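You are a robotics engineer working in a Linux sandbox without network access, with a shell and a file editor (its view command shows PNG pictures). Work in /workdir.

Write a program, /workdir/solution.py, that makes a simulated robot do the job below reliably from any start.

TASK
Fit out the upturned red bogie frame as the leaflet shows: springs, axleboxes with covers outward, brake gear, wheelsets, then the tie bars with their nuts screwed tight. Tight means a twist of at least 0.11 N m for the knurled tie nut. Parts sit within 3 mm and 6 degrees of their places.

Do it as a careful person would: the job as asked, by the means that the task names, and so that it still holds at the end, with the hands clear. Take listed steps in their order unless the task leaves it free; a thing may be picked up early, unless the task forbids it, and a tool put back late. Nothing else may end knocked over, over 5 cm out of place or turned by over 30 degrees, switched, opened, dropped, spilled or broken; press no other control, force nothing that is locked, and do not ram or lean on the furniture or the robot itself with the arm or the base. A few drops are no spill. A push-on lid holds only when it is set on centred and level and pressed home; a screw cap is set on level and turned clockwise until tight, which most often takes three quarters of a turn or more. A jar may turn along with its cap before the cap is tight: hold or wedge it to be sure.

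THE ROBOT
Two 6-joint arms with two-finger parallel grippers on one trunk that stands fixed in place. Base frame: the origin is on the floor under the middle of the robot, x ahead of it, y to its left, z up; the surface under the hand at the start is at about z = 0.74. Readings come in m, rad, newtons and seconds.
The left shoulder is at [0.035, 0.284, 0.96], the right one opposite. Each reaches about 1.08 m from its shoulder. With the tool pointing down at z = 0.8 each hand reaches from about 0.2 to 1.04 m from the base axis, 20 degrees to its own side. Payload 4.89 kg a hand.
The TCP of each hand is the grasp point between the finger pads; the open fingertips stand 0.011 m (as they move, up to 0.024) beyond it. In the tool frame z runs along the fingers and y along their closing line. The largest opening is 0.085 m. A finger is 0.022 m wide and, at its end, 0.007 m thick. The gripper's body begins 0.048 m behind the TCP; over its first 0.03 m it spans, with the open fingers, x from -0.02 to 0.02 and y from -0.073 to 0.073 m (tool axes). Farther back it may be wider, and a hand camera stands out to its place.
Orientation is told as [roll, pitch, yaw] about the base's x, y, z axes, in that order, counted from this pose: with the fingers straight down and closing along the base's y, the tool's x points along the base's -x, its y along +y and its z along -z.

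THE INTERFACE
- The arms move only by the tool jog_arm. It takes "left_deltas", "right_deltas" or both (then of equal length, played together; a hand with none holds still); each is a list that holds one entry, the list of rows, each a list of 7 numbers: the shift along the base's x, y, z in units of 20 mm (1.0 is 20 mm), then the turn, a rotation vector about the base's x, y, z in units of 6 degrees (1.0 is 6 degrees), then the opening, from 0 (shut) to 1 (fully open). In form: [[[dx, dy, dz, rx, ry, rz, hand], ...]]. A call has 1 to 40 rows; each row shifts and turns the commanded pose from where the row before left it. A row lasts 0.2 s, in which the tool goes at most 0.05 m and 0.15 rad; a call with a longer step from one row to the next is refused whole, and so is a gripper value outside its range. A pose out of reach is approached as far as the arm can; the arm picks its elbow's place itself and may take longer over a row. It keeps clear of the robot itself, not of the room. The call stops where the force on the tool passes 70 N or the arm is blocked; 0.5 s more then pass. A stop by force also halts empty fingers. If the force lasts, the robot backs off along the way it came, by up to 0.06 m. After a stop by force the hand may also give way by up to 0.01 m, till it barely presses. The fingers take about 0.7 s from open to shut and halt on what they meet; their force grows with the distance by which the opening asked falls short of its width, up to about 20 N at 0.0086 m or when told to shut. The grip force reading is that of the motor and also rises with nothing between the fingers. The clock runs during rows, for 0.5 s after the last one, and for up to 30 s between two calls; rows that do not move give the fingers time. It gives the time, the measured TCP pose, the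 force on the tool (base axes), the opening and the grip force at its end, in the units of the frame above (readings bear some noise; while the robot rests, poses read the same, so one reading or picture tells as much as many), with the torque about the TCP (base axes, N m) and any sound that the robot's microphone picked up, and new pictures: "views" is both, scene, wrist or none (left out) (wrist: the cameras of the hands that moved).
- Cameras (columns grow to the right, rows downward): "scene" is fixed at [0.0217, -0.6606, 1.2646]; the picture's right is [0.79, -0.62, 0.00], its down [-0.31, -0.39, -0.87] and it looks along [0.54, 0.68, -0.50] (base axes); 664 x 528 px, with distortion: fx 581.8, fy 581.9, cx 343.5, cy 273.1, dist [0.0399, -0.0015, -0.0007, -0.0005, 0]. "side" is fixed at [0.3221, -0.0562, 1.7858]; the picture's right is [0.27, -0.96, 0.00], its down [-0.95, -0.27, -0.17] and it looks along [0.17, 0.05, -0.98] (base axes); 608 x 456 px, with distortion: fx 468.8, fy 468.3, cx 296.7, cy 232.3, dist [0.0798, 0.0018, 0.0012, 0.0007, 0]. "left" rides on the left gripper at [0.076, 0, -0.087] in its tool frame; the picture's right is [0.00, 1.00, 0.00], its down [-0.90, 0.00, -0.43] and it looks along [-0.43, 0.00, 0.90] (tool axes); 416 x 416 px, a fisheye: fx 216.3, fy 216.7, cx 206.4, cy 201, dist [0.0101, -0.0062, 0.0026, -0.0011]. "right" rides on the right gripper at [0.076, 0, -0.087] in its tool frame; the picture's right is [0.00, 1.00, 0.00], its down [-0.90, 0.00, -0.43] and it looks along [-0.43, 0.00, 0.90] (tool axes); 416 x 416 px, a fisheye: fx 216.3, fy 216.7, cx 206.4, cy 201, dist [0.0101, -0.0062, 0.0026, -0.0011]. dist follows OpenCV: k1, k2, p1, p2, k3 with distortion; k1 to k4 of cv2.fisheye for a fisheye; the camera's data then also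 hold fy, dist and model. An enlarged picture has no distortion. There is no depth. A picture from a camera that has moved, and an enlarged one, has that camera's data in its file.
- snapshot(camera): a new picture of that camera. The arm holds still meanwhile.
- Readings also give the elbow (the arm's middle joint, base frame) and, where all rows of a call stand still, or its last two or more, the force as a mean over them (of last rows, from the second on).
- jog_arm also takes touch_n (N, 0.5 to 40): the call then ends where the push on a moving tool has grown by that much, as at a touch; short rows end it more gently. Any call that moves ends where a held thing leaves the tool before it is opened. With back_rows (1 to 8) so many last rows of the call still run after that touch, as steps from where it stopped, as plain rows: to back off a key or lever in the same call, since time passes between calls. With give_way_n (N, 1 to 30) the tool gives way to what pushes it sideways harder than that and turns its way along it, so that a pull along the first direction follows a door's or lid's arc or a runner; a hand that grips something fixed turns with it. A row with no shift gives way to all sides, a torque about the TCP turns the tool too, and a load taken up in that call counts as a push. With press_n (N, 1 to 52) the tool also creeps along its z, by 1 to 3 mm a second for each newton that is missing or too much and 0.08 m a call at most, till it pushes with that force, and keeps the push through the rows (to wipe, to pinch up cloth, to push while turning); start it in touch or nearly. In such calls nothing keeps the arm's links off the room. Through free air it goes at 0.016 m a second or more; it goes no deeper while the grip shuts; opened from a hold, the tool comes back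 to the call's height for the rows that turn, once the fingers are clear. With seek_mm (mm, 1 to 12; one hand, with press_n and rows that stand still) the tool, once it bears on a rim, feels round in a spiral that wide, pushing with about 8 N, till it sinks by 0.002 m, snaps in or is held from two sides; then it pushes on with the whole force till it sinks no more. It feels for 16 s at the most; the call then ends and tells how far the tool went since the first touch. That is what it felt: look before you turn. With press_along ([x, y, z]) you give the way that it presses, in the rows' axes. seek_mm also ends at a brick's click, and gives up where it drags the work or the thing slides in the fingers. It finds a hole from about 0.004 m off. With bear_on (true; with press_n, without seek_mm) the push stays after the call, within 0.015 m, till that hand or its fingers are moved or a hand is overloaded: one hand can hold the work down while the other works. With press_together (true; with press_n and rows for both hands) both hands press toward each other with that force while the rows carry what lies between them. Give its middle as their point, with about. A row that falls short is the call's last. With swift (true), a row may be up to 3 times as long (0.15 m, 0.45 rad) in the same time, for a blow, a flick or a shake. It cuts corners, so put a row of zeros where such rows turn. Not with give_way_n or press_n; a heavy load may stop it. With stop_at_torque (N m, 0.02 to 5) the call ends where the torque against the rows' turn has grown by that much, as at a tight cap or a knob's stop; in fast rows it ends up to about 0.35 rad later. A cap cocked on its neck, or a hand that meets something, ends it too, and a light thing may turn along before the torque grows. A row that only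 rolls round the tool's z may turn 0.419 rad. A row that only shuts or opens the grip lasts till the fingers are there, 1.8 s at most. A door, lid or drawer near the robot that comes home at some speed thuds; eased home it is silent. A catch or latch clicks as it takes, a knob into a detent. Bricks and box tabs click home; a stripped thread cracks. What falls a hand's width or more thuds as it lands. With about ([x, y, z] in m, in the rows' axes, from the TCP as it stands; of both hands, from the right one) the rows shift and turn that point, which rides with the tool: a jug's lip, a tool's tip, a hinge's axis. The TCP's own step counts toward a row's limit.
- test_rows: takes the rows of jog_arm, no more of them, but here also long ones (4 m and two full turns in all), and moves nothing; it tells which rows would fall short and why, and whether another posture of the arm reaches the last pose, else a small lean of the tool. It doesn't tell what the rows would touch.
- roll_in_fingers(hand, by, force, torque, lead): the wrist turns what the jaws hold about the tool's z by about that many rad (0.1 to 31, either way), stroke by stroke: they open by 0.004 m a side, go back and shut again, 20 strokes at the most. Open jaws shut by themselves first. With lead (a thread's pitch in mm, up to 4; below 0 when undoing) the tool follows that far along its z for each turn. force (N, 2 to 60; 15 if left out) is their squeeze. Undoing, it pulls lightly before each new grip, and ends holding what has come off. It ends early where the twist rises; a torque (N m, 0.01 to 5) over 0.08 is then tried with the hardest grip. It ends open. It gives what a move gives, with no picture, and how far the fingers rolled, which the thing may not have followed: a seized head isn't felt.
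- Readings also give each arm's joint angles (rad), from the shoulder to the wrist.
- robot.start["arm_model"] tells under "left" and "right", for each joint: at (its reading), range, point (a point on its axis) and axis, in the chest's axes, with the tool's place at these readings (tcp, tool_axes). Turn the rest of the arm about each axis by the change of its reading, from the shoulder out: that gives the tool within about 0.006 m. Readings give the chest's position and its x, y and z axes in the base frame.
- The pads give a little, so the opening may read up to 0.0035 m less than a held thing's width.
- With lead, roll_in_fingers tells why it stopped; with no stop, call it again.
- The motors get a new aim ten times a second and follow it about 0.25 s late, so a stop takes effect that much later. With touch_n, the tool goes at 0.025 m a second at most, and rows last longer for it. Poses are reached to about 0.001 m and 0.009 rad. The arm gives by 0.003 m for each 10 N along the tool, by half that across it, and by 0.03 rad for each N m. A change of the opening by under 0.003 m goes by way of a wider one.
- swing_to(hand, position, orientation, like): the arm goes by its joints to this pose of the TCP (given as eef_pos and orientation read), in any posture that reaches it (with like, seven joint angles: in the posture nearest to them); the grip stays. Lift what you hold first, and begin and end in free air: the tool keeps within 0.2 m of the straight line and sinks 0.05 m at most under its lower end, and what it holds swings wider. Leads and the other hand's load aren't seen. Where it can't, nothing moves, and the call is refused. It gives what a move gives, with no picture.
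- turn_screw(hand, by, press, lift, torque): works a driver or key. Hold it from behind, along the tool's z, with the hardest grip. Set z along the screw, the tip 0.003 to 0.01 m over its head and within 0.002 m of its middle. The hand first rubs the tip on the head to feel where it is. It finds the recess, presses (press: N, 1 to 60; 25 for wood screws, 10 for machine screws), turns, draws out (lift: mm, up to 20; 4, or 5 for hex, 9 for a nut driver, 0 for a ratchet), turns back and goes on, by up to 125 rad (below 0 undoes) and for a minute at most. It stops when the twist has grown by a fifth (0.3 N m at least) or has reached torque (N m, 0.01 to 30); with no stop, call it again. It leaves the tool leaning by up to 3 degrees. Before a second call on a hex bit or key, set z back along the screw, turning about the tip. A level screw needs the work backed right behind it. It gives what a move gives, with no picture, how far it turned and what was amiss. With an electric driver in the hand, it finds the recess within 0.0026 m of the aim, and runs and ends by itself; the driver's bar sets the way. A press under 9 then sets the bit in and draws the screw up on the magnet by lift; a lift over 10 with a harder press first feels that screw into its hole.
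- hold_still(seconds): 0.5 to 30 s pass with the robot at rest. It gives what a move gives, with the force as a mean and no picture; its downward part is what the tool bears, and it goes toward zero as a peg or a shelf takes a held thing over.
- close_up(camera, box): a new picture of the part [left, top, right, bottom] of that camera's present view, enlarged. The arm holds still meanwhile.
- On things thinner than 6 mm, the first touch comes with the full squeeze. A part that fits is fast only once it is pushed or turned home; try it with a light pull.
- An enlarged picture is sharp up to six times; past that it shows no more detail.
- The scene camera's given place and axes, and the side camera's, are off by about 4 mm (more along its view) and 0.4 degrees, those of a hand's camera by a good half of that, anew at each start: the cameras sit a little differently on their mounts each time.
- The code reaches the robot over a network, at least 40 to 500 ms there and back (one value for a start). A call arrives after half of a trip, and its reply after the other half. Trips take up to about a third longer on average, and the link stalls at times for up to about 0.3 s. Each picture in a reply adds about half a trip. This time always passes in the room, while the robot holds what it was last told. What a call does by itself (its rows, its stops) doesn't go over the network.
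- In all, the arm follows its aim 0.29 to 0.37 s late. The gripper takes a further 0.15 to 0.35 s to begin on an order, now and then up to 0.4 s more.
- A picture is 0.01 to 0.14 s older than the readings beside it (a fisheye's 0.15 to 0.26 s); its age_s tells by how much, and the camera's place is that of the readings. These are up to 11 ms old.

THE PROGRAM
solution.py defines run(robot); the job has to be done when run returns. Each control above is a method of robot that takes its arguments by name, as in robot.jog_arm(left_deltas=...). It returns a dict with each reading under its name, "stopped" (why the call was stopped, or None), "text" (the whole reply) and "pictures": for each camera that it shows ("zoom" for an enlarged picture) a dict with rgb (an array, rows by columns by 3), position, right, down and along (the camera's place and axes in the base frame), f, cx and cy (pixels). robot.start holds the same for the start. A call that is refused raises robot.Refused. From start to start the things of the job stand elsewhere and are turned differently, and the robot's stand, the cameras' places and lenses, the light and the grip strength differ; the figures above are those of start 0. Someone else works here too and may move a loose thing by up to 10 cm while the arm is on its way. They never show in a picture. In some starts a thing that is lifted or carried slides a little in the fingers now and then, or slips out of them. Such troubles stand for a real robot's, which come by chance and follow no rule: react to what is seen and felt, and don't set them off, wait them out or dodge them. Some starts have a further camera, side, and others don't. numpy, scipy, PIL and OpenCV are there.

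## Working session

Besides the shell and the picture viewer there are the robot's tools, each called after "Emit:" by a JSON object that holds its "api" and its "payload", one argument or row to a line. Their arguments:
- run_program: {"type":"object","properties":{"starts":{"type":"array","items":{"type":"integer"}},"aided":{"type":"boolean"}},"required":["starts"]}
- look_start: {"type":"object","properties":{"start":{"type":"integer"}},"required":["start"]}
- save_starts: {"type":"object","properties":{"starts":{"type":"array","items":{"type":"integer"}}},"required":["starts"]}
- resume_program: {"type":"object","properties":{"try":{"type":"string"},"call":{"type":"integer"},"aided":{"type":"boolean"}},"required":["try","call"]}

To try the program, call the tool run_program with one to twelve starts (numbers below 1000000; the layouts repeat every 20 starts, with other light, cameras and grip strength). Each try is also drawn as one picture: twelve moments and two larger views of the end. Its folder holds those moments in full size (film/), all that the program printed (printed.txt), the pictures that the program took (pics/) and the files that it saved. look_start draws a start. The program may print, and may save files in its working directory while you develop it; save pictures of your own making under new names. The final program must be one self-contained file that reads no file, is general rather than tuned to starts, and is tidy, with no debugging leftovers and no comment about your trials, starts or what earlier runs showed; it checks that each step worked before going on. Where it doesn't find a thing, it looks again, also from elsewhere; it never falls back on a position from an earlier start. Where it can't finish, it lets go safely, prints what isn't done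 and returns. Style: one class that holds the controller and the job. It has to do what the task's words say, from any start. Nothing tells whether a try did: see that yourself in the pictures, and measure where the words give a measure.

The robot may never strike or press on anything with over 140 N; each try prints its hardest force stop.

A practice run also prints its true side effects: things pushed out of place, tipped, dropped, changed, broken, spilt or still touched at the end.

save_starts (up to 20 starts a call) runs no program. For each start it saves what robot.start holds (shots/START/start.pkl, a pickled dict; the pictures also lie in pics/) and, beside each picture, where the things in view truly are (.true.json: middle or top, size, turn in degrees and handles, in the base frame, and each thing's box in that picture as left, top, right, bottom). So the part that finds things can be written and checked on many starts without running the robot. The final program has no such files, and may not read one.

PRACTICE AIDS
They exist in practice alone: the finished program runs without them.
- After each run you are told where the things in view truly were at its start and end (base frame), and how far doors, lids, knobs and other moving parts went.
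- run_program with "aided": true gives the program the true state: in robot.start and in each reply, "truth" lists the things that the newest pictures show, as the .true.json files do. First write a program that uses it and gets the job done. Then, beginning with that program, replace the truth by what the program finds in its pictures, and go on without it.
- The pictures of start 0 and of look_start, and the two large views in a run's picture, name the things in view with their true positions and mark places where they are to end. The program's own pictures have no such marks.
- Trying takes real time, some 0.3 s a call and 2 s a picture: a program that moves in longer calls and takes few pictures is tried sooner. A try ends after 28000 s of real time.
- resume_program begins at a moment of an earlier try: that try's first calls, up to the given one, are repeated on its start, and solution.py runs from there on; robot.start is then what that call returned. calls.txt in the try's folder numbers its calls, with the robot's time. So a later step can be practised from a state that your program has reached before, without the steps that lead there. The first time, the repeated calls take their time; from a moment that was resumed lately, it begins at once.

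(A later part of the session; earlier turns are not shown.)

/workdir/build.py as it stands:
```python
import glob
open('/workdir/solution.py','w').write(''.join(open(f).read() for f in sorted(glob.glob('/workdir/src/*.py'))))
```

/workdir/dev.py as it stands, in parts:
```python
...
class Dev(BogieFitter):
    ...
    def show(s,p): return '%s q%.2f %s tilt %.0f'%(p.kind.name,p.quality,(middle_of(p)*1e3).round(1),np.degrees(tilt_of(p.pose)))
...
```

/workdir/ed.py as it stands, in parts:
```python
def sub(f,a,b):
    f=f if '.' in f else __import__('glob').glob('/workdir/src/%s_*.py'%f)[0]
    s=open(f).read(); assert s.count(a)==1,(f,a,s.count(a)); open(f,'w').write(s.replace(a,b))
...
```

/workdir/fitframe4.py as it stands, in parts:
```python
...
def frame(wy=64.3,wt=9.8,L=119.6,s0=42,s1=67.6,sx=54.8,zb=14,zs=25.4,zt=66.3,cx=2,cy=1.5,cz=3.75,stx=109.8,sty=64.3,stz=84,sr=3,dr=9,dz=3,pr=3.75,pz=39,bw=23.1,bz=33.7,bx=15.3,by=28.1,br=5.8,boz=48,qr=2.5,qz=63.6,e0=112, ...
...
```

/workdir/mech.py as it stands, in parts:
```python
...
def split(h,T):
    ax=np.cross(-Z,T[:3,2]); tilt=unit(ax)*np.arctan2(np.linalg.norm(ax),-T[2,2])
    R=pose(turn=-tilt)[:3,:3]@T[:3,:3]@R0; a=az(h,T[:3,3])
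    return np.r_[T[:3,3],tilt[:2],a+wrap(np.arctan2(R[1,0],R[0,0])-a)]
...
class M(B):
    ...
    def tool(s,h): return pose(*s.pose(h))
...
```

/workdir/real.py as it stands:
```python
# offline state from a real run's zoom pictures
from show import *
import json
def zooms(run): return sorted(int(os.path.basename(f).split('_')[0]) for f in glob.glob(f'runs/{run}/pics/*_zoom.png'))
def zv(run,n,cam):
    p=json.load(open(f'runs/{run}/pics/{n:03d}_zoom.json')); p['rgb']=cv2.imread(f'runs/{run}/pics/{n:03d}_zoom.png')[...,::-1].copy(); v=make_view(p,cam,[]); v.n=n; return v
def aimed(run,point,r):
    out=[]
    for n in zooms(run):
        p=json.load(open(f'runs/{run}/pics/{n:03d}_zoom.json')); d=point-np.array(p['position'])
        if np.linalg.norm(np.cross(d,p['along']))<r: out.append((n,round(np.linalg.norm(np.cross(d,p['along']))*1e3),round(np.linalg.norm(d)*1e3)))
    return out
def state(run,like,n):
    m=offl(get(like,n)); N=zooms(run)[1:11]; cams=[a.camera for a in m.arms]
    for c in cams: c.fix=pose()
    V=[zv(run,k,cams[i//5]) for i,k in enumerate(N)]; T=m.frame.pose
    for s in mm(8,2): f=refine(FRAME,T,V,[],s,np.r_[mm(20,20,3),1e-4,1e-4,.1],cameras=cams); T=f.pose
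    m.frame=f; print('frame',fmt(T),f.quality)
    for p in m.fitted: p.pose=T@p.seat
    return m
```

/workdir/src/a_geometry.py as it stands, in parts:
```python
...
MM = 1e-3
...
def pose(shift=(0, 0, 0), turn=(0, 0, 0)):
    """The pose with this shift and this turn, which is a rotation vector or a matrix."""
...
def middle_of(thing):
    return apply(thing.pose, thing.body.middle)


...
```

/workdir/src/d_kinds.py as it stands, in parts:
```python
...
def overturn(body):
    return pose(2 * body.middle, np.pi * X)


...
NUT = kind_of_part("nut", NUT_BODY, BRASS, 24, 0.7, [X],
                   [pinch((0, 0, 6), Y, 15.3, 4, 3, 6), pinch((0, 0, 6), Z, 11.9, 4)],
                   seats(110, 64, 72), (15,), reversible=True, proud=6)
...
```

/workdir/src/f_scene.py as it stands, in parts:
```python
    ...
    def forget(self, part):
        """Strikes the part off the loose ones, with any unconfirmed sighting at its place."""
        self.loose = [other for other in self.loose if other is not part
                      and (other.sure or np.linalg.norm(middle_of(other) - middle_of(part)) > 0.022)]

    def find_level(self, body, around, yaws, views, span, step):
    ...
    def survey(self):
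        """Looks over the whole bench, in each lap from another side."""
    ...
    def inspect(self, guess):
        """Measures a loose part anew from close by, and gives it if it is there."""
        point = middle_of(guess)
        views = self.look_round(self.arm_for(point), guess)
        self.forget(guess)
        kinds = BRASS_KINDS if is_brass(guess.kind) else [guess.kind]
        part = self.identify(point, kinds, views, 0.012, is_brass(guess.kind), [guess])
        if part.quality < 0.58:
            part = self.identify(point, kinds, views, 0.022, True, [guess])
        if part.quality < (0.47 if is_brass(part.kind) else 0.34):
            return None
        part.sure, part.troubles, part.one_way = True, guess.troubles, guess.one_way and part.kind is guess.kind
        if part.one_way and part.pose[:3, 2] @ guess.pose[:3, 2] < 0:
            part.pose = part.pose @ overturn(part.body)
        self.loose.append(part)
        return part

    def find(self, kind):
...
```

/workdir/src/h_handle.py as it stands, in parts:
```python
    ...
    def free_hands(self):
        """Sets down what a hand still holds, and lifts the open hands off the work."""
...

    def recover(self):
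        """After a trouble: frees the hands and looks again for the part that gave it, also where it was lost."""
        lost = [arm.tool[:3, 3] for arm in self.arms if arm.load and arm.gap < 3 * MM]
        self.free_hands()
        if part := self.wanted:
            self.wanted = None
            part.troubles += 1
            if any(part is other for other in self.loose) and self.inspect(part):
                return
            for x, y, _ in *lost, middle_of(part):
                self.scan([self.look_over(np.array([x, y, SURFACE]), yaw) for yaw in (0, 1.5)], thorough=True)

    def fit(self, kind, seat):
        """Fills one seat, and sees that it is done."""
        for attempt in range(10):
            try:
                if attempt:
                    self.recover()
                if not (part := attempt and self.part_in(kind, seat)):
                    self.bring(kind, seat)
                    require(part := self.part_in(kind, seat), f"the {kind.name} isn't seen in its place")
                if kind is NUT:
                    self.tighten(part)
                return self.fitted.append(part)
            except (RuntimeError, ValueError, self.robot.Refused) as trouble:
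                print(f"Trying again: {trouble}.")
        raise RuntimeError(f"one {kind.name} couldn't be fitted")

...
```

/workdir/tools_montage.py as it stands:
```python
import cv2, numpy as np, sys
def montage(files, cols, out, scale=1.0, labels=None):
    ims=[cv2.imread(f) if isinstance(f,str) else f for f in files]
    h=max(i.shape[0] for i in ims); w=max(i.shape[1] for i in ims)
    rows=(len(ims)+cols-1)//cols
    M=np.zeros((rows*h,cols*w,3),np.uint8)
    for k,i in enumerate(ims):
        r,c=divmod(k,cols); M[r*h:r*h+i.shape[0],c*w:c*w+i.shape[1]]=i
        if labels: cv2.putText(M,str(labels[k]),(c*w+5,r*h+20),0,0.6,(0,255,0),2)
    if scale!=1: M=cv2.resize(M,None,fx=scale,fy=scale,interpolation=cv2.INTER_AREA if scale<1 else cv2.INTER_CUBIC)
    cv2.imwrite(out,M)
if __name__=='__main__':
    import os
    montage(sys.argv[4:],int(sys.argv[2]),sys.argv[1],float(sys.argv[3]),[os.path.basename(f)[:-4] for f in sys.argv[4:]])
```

View /workdir/tmp/a.png

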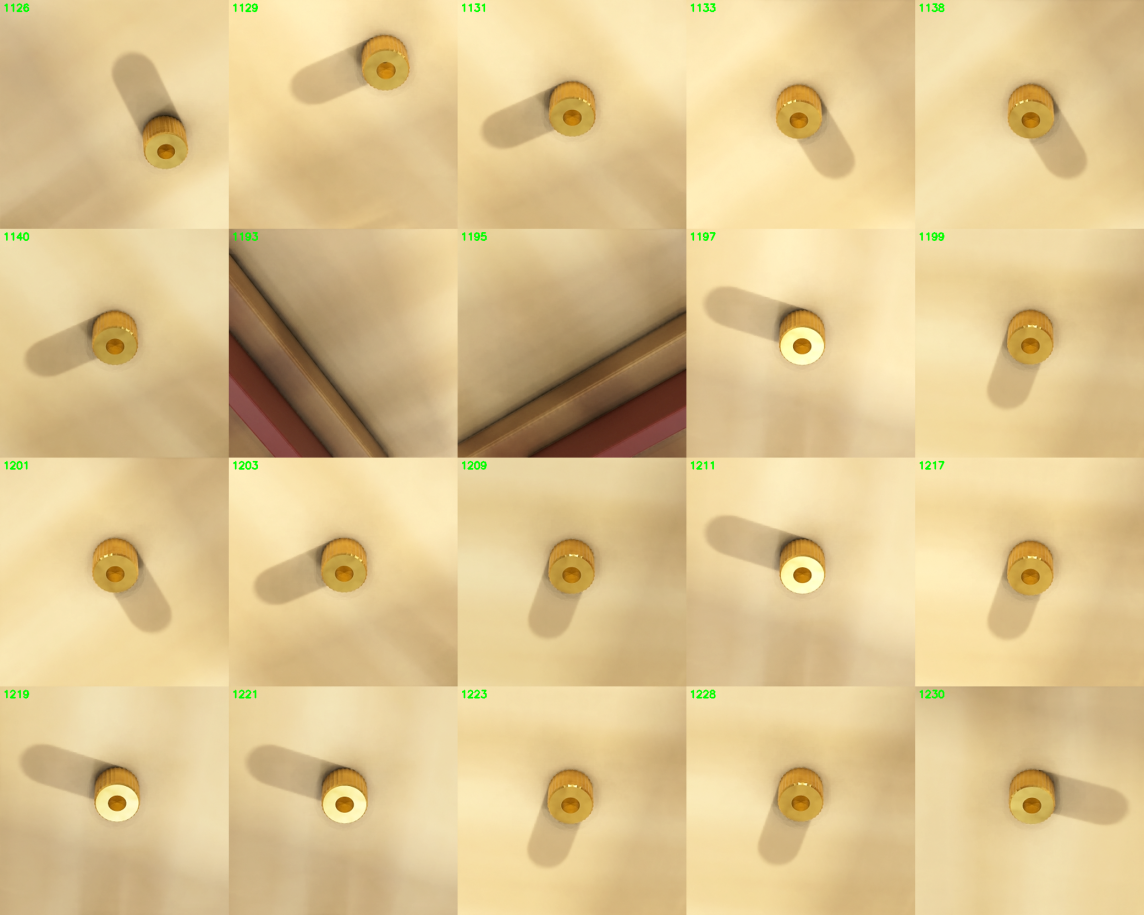

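```bash
cd /workdir && cat ed.py && python - <<'E'
from ed import *
sub('f','''        """Strikes the part off the loose ones, with any unconfirmed sighting at its place."""
        self.loose = [other for other in self.loose if other is not part
                      and (other.sure or np.linalg.norm(middle_of(other) - middle_of(part)) > 0.022)]
''','''        """Strikes the part off the loose ones, with any other sighting at its place or unconfirmed one near it."""
        self.loose = [other for other in self.loose
                      if np.linalg.norm(middle_of(other) - middle_of(part)) > (6 * MM if other.sure else 0.022)]
''')
sub('f','''            part.pose = part.pose @ overturn(part.body)
        self.loose.append(part)
''','''            part.pose = part.pose @ overturn(part.body)
        self.forget(part)
        self.loose.append(part)
''')
sub('h','''    def recover(self):
        """After a trouble: frees the hands and looks again for the part that gave it, also where it was lost."""
        lost = [arm.tool[:3, 3] for arm in self.arms if arm.load and arm.gap < 3 * MM]
        self.free_hands()
''','''    def recover(self, afresh):
        """After a trouble: frees the hands and looks again for the part that gave it, also where it was lost.

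        Afresh, it first doubts what it knows of the loose parts and looks over the whole bench.
        """
        lost = [arm.tool[:3, 3] for arm in self.arms if arm.load and arm.gap < 3 * MM]
        self.free_hands()
        if afresh:
            self.loose = [part for part in self.loose if part.one_way]
            self.survey()
''')
sub('h','''                    self.recover()
''','''                    self.recover(afresh=attempt == 5)
''')
E
grep -n "recover\|forget" src/*.py dev.py; python lint.py; cat t25.py; cat t31.py; cat dev.py
```

```text
def sub(f,a,b):
    f=f if '.' in f else __import__('glob').glob('/workdir/src/%s_*.py'%f)[0]
    s=open(f).read(); assert s.count(a)==1,(f,a,s.count(a)); open(f,'w').write(s.replace(a,b))
def between(f,a,b,new):
    f=f if '.' in f else __import__('glob').glob('/workdir/src/%s_*.py'%f)[0]
    s=open(f).read(); i=s.index(a); j=s.index(b,i) if b else len(s); open(f,'w').write(s[:i]+new+s[j:])
src/f_scene.py:7:    def forget(self, part):
src/f_scene.py:185:        self.forget(guess)
src/f_scene.py:195:        self.forget(part)
src/h_handle.py:24:        self.forget(part)
src/h_handle.py:183:    def recover(self, afresh):
src/h_handle.py:206:                    self.recover(afresh=attempt == 5)
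1340 lines; over 120: 0
# inspect regression: compare with what the run itself found
from show import *
import re
for run in sys.argv[1:]:
    L=open(f'runs/{run}/log.txt').read(); n=0; t=time.process_time(); o=[]
    for a,b,rest in re.findall(r'pic v(\d+)_inspect.*\n(?:.* mv .*\n)+.*pic v(\d+)_inspect.*\n((?:.* ident .*\n)+)',L):
        name,q,p,tl=re.findall(r'ident (.*) q(\S+) \[(.*)\] tilt (\S+)',rest)[-1]; p=np.array(p.split(),float)
        V=[get(run,a),get(run,b)]; m=offl(V[0]); m.log=lambda *a:0; m.look_round=lambda *a:V; g=min(m.loose,key=lambda p:np.linalg.norm(middle_of(p)-V[0].raw['target'])); r=m.inspect(g); n+=1
        if (float(q)>.38)!=bool(r) or r and (r.kind.name!=name or np.linalg.norm(middle_of(r)*1e3-p)>1 or r.quality<float(q)-.04): o.append((a,name,q,p.tolist(),tl,r and m.show(r)))
    print(run[9:],n,'cpu %.1f'%((time.process_time()-t)/n),*o,flush=True)
# lying spring/nut beside the frame at several headings: full chain
from t27 import *
kind=KINDS[int(sys.argv[2])]; side=int(sys.argv[1])*2-1
for run in runs[0],runs[5]:
  for k in (3,4):
    m=setup(run,kind); p=[p for p in m.loose if p.kind is kind][0]; p.pose=m.frame.pose@pose([.076,.1*side,0])@kind.fallen[k]
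    out=[run[-2:],k,(middle_of(p)*1e3).round()]; t=time.process_time()
    try: chain(m,p,out)
    except RuntimeError as e: out.append('FAIL '+str(e))
    print(*out,'cpu %.0f'%(time.process_time()-t),flush=True)
from dv import *
import dv,traceback
LIMIT=[99]
class Dev(BogieFitter):
    def __init__(s,robot):
        s.out=open('log.txt','w',buffering=1); s.n=0; s.t=0; s.calls=0; s.truth=robot.start.get('truth'); s.tag=''; super().__init__(robot)
        dv.print=s.trouble; s.troubles=0
    def trouble(s,*a):
        s.log('!!',*a); print('%.0f'%s.t,*a); s.troubles+=1
        if s.troubles>=LIMIT[0]: raise SystemExit
    def log(s,*a): print('%6.1f'%s.t,*a,file=s.out)
    def read(s,r):
        s.last=r; s.t=r['time_s']; s.truth=r.get('truth') or s.truth
        if sys._getframe(1).f_code.co_name=='tighten': s.log('ROLL',[(np.array(r[h+'_eef_pos'])*1e3).round(1) for h in('left','right') if r[h+'_eef_pos'][2]<.9],r['stopped'],[l for l in r['text'].split('\n') if not l.startswith(('left_','right_','time','chest'))])
        return super().read(r)
    def move(s,arm,*goals,**kw):
        if os.path.exists('/workdir/STOP'): raise SystemExit
        ok=super().move(arm,*goals,**kw); f=sys._getframe(1); nm=f.f_code.co_name
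        if nm in('travel','settle'): nm=f.f_back.f_code.co_name+'>'+nm[0]
        e=change(goals[-1] if goals else arm.aim,arm.tool); st=s.last['stopped']
        s.log('  mv',arm.name[0],nm,ok,(arm.tool[:3,3]*1e3).round(1),tool_values(arm,arm.tool)[3:].round(2),'e',(e[0]*1e3).round(1),'%.3f'%np.linalg.norm(e[1]),'gap %.1f'%(arm.gap*1e3),s.last[arm.name+'_contact_force'],'' if ok else 'TOUCH' if st and 'as much as was asked' in st else 'STOP '+str([l for l in s.last['text'].split('\n') if not l.startswith(('left_','right_','time','chest'))]))
        return ok
    def state(s): return dict(frame=s.frame and s.frame.pose,board=s.board and s.board.pose,fixtures=[(f.body is LEAFLET,f.pose) for f in s.fixtures],loose=[(p.kind.name,p.pose) for p in s.loose],fitted=[(p.kind.name,p.seat) for p in s.fitted],fix=[a.camera.fix for a in s.arms],load=[a.load and (a.load.kind.name,a.grip.held) for a in s.arms])
    def look(s,arm,target,half):
        v=super().look(arm,target,half); f=sys._getframe(1)
        while f.f_code.co_name in('look_from','look_round','look_over','<listcomp>','<genexpr>'): f=f.f_back
        s.n+=1; v.name='v%03d_%s%s'%(s.n,f.f_code.co_name,s.tag); A=v.given
        pickle.dump(dict(rgb=v.rgb,f=v.f,cx=v.centre[0],cy=v.centre[1],position=A[:3,3],right=A[:3,0],down=A[:3,1],along=A[:3,2],fix=arm.camera.fix,target=target,state=s.state(),
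             read={k:x for k,x in s.last.items() if k.startswith(('left_','right_'))}),open(v.name+'.pkl','wb'))
        s.log('  pic',v.name,v.rgb.shape[:2]); return v
    def show(s,p): return '%s q%.2f %s tilt %.0f'%(p.kind.name,p.quality,(middle_of(p)*1e3).round(1),np.degrees(tilt_of(p.pose)))
    def find_level(s,body,*a):
        m=super().find_level(body,*a); s.log('LEVEL',fmt(m.pose),'q%.2f'%m.quality); return m
    def find_frame(s,*a):
        super().find_frame(*a); s.log('FRAME',fmt(s.frame.pose),'q%.2f'%s.frame.quality,[fmt(a.camera.fix) for a in s.arms]); s.frame0=s.frame.pose
    def spy(s,fn,*a):
        got=[]; old=dv.refine
        def r(*x,**k): got.append(old(*x,**k)); return got[-1]
        dv.refine=r
        try: return fn(*a),got
        finally: dv.refine=old; s.got=got
    def frame_stands(s,views,seat,*a):
        ok,got=s.spy(super().frame_stands,views,seat,*a); m=got[0]; d=change(s.frame.pose@seat,m.pose@seat)
        s.log(' stands',ok,'q%.2f'%m.quality,(d[0][:2]*1e3).round(1),'%.2f'%np.degrees(d[1][2])); return ok
    def look_at_load(s,arm):
        h=arm.grip.held; s.got=[]
        try: return s.spy(super().look_at_load,arm)[0]
        finally:
          if s.got:
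            m=max(s.got,key=lambda m:m.gain); d=change(arm.grip.taken,arm.grip.held if arm.grip.held is not h else inverse(arm.tool)@m.pose); s.log(' held',arm.load.kind.name,'q%.2f'%m.quality,(d[0]*1e3).round(1),np.degrees(d[1]).round(1))
    def holds(s,arm):
        f=sys._getframe(1)
        if f.f_code.co_name=='insert':
            L=f.f_locals; s.log(' DEPTH',L['kind'].name,L['attempt'],'%.1f'%(1e3*(arm.tool[2,3]-L['tool_at'](L['kind'].proud)[2,3])),(L['sighted'][:2]*1e3).round(1) if L['kind'] is NUT else '')
        return super().holds(arm)
    def scan(s,*a,**k):
        n=len(s.loose); t=time.process_time(); super().scan(*a,**k); s.log('SCAN',[sum(p.kind is k for p in s.loose) for k in KINDS],'cpu %.0f'%(time.process_time()-t),[s.show(p) for p in s.loose[n:]] if n else '')
    def identify(s,*a):
        m=super().identify(*a)
        if a[3]: s.log(' ident',s.show(m))
        return m
    def plan(s,part,*a):
        t=time.process_time(); g=super().plan(part,*a)
        s.log(' plan',part.kind.name,g and (g.arm.name,tool_values(g.arm,g.tool)[3:].round(2),tool_values(g.arm,g.target@inverse(g.held))[3:].round(2),(apply(g.held,part.body.middle)*1e3).round(1),'gap %.0f margin %.1f'%(g.gap*1e3,g.margin*1e3)),'cpu %.1f'%(time.process_time()-t)); return g
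    def can_pass(s,*a):
        ok=super().can_pass(*a)
        if not ok: s.log('  cannot pass')
        return ok
    def pick(s,part,grip):
        try: s.spy(super().pick,part,grip)
        finally:
            if s.got: m=s.got[0]; d=change(part.pose,m.pose); s.log(' pregrasp',part.kind.name,'q%.2f'%m.quality,(d[0]*1e3).round(1),np.degrees(d[1]).round(1))
    def part_in(s,kind,seat):
        p,got=s.spy(super().part_in,kind,seat); m=max([m for m in got if m.body is kind.body],key=lambda m:m.gain); d=inverse(s.frame.pose@seat)@m.pose
        s.log('SEAT',kind.name,bool(p),'q%.2f'%m.quality,((apply(d,kind.body.middle)-kind.body.middle)*1e3).round(1),'tilt %.1f'%np.degrees(tilt_of(d)),'cpu %.0f'%time.process_time()); return p
    def restore(s,S):
        K={k.name:k for k in KINDS}; s.frame=Record(body=FRAME,pose=S['frame']); s.frame0=S['frame']; s.board=Record(body=BOARD,pose=S['board']); s.fixtures=[Record(body=LEAFLET if l else CHOCKS,pose=T) for l,T in S['fixtures']]
        s.loose=[Record(kind=K[n],body=K[n].body,pose=T,quality=.5,sure=False,troubles=0,one_way=False,doubt=0) for n,T in S['loose']]; s.fitted=[Record(kind=K[n],body=K[n].body,seat=T,pose=S['frame']@T) for n,T in S['fitted']]
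        s.failed_grips=[]
        for a,f in zip(s.arms,S['fix']): a.camera.fix=f
def run(robot):
    m=Dev(robot)
    try: m.run(); m.log('END',len(m.fitted)); print('fitted',len(m.fitted))
    except SystemExit: m.log('ABORT')
    except Exception: m.log(traceback.format_exc()); raise
def resume(robot,run,n,count,recal=False):
    robot.start['pictures']=pickle.load(open('/workdir/shots/1/start.pkl','rb'))['pictures']
    m=Dev(robot); m.restore(pickle.load(open(glob.glob(f'/workdir/runs/{run}/v{n:03d}_*.pkl')[0],'rb'))['state']); next(m.laps)
    try:
        if recal: m.frame=None; m.find_frame(m.arms)
        for k,s in [(k,s) for k in KINDS for s in k.seats][len(m.fitted):][:count]: m.fit(k,s)
        m.log('END',len(m.fitted)); print('fitted',len(m.fitted))
    except SystemExit: m.log('ABORT')
    except Exception: m.log(traceback.format_exc()); raise
```

```bash
cd /workdir && cat dv.py | head -20; ls runs/016_start90/*.pkl | tail -30 | head -12; cat > t32.py <<'E'
from real import *
run='023_start150'
n=int(sorted(glob.glob('runs/016_start90/v*_inspect.pkl'))[-1].split('/v')[-1][:3])
m=state(run,'016_start90',n); m.log=lambda *a:print(*a)
cam=m.arms[1].camera
def rec(x,y,sure): return Record(kind=NUT,body=NUT.body,pose=pose([x,y,m.frame.pose[2,3]]),quality=.5,sure=sure,troubles=0,one_way=False,doubt=0)
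m.loose=[rec(.68,-.238,False),rec(.718,-.245,False)]
V=[zv(run,k,cam) for k in (1126,1129)]; m.look_round=lambda *a:V
r=m.inspect(m.loose[1]); print([m.show(p) for p in m.loose])
E
python t32.py
```

```text
# dev helpers: loads src/*.py into one namespace
import glob,pickle,time,os,sys
os.environ.setdefault('OPENBLAS_NUM_THREADS','1')
SRC=''.join(open(_f).read() for _f in sorted(glob.glob('/workdir/src/*.py')))
import linecache; linecache.cache['SRC']=(len(SRC),None,SRC.splitlines(True),'SRC'); exec(compile(SRC,'SRC','exec'))
cv2.setNumThreads(1)
from tools_montage import montage
np.set_printoptions(suppress=True,linewidth=200)
NOHAND=Record(body=fingers(85),pose=pose([0,0,5]))
def tool_of(r,h): return pose(r[h+'_eef_pos'],Rotation.from_euler('xyz',r[h+'_orientation']).as_matrix()@FINGERS_DOWN)
def load(f,cam=None):
    p=pickle.load(open(f,'rb')); r=p['read']; h=min(('left','right'),key=lambda h:np.linalg.norm(apply(tool_of(r,h),MOUNT[:3,3])-p['position']))
    v=make_view(p,cam or Record(fix=p.get('fix',pose())),[Record(body=fingers(round(r[h+'_finger_gap']/MM)),pose=tool_of(r,h))]); v.hand=v.in_front[0]; v.in_front+=[Record(body={k.name:k for k in KINDS}[l[0]].body,pose=v.hand.pose@l[1]) for l in p.get('state',{}).get('load',[]) if l]; v.read=r; v.name=f; v.h=h; v.raw=p; return v
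def fmt(T): return '%s %s'%((T[:3,3]*1000).round(1),np.degrees(change(pose(),T)[1]).round(1))
def overlay(v,items,k=2,gamma=.75,screens=[]):
    im=cv2.resize((255*(v.rgb[...,::-1]/255)**gamma).astype(np.uint8),None,fx=k,fy=k,interpolation=cv2.INTER_CUBIC)
    for s,T in items:
        P,A=edges_in(v,s,T,screens)
        for u in (project(v,apply(T,P))+.5)*k-.5: cv2.circle(im,tuple(int(x) for x in (u*16).round()),10,(0,255,0),-1,cv2.LINE_AA,4)
    return im
runs/016_start90/v152_recover.pkl
runs/016_start90/v153_recover.pkl
runs/016_start90/v154_recover.pkl
runs/016_start90/v155_recover.pkl
runs/016_start90/v156_part_in.pkl
runs/016_start90/v157_part_in.pkl
runs/016_start90/v158_inspect.pkl
runs/016_start90/v159_inspect.pkl
runs/016_start90/v160_pick.pkl
runs/016_start90/v161_look_at_load.pkl
runs/016_start90/v162_part_in.pkl
runs/016_start90/v163_part_in.pkl
frame [622.  -20.2 749.2] [-0.  -0.  91.7] 0.6750557839090167
 ident nut q0.22 [ 705.5 -241.2  755.2] tilt 0
 ident nut q0.52 [ 699.3 -237.7  755. ] tilt 0
['nut q0.52 [ 699.3 -237.7  755. ] tilt 0']
```

```bash
cd /workdir && python lint.py && python build.py && wc -l solution.py && python -c "import solution" && cp -r src old/src_024
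```

```text
1340 lines; over 120: 0
1339 solution.py
```

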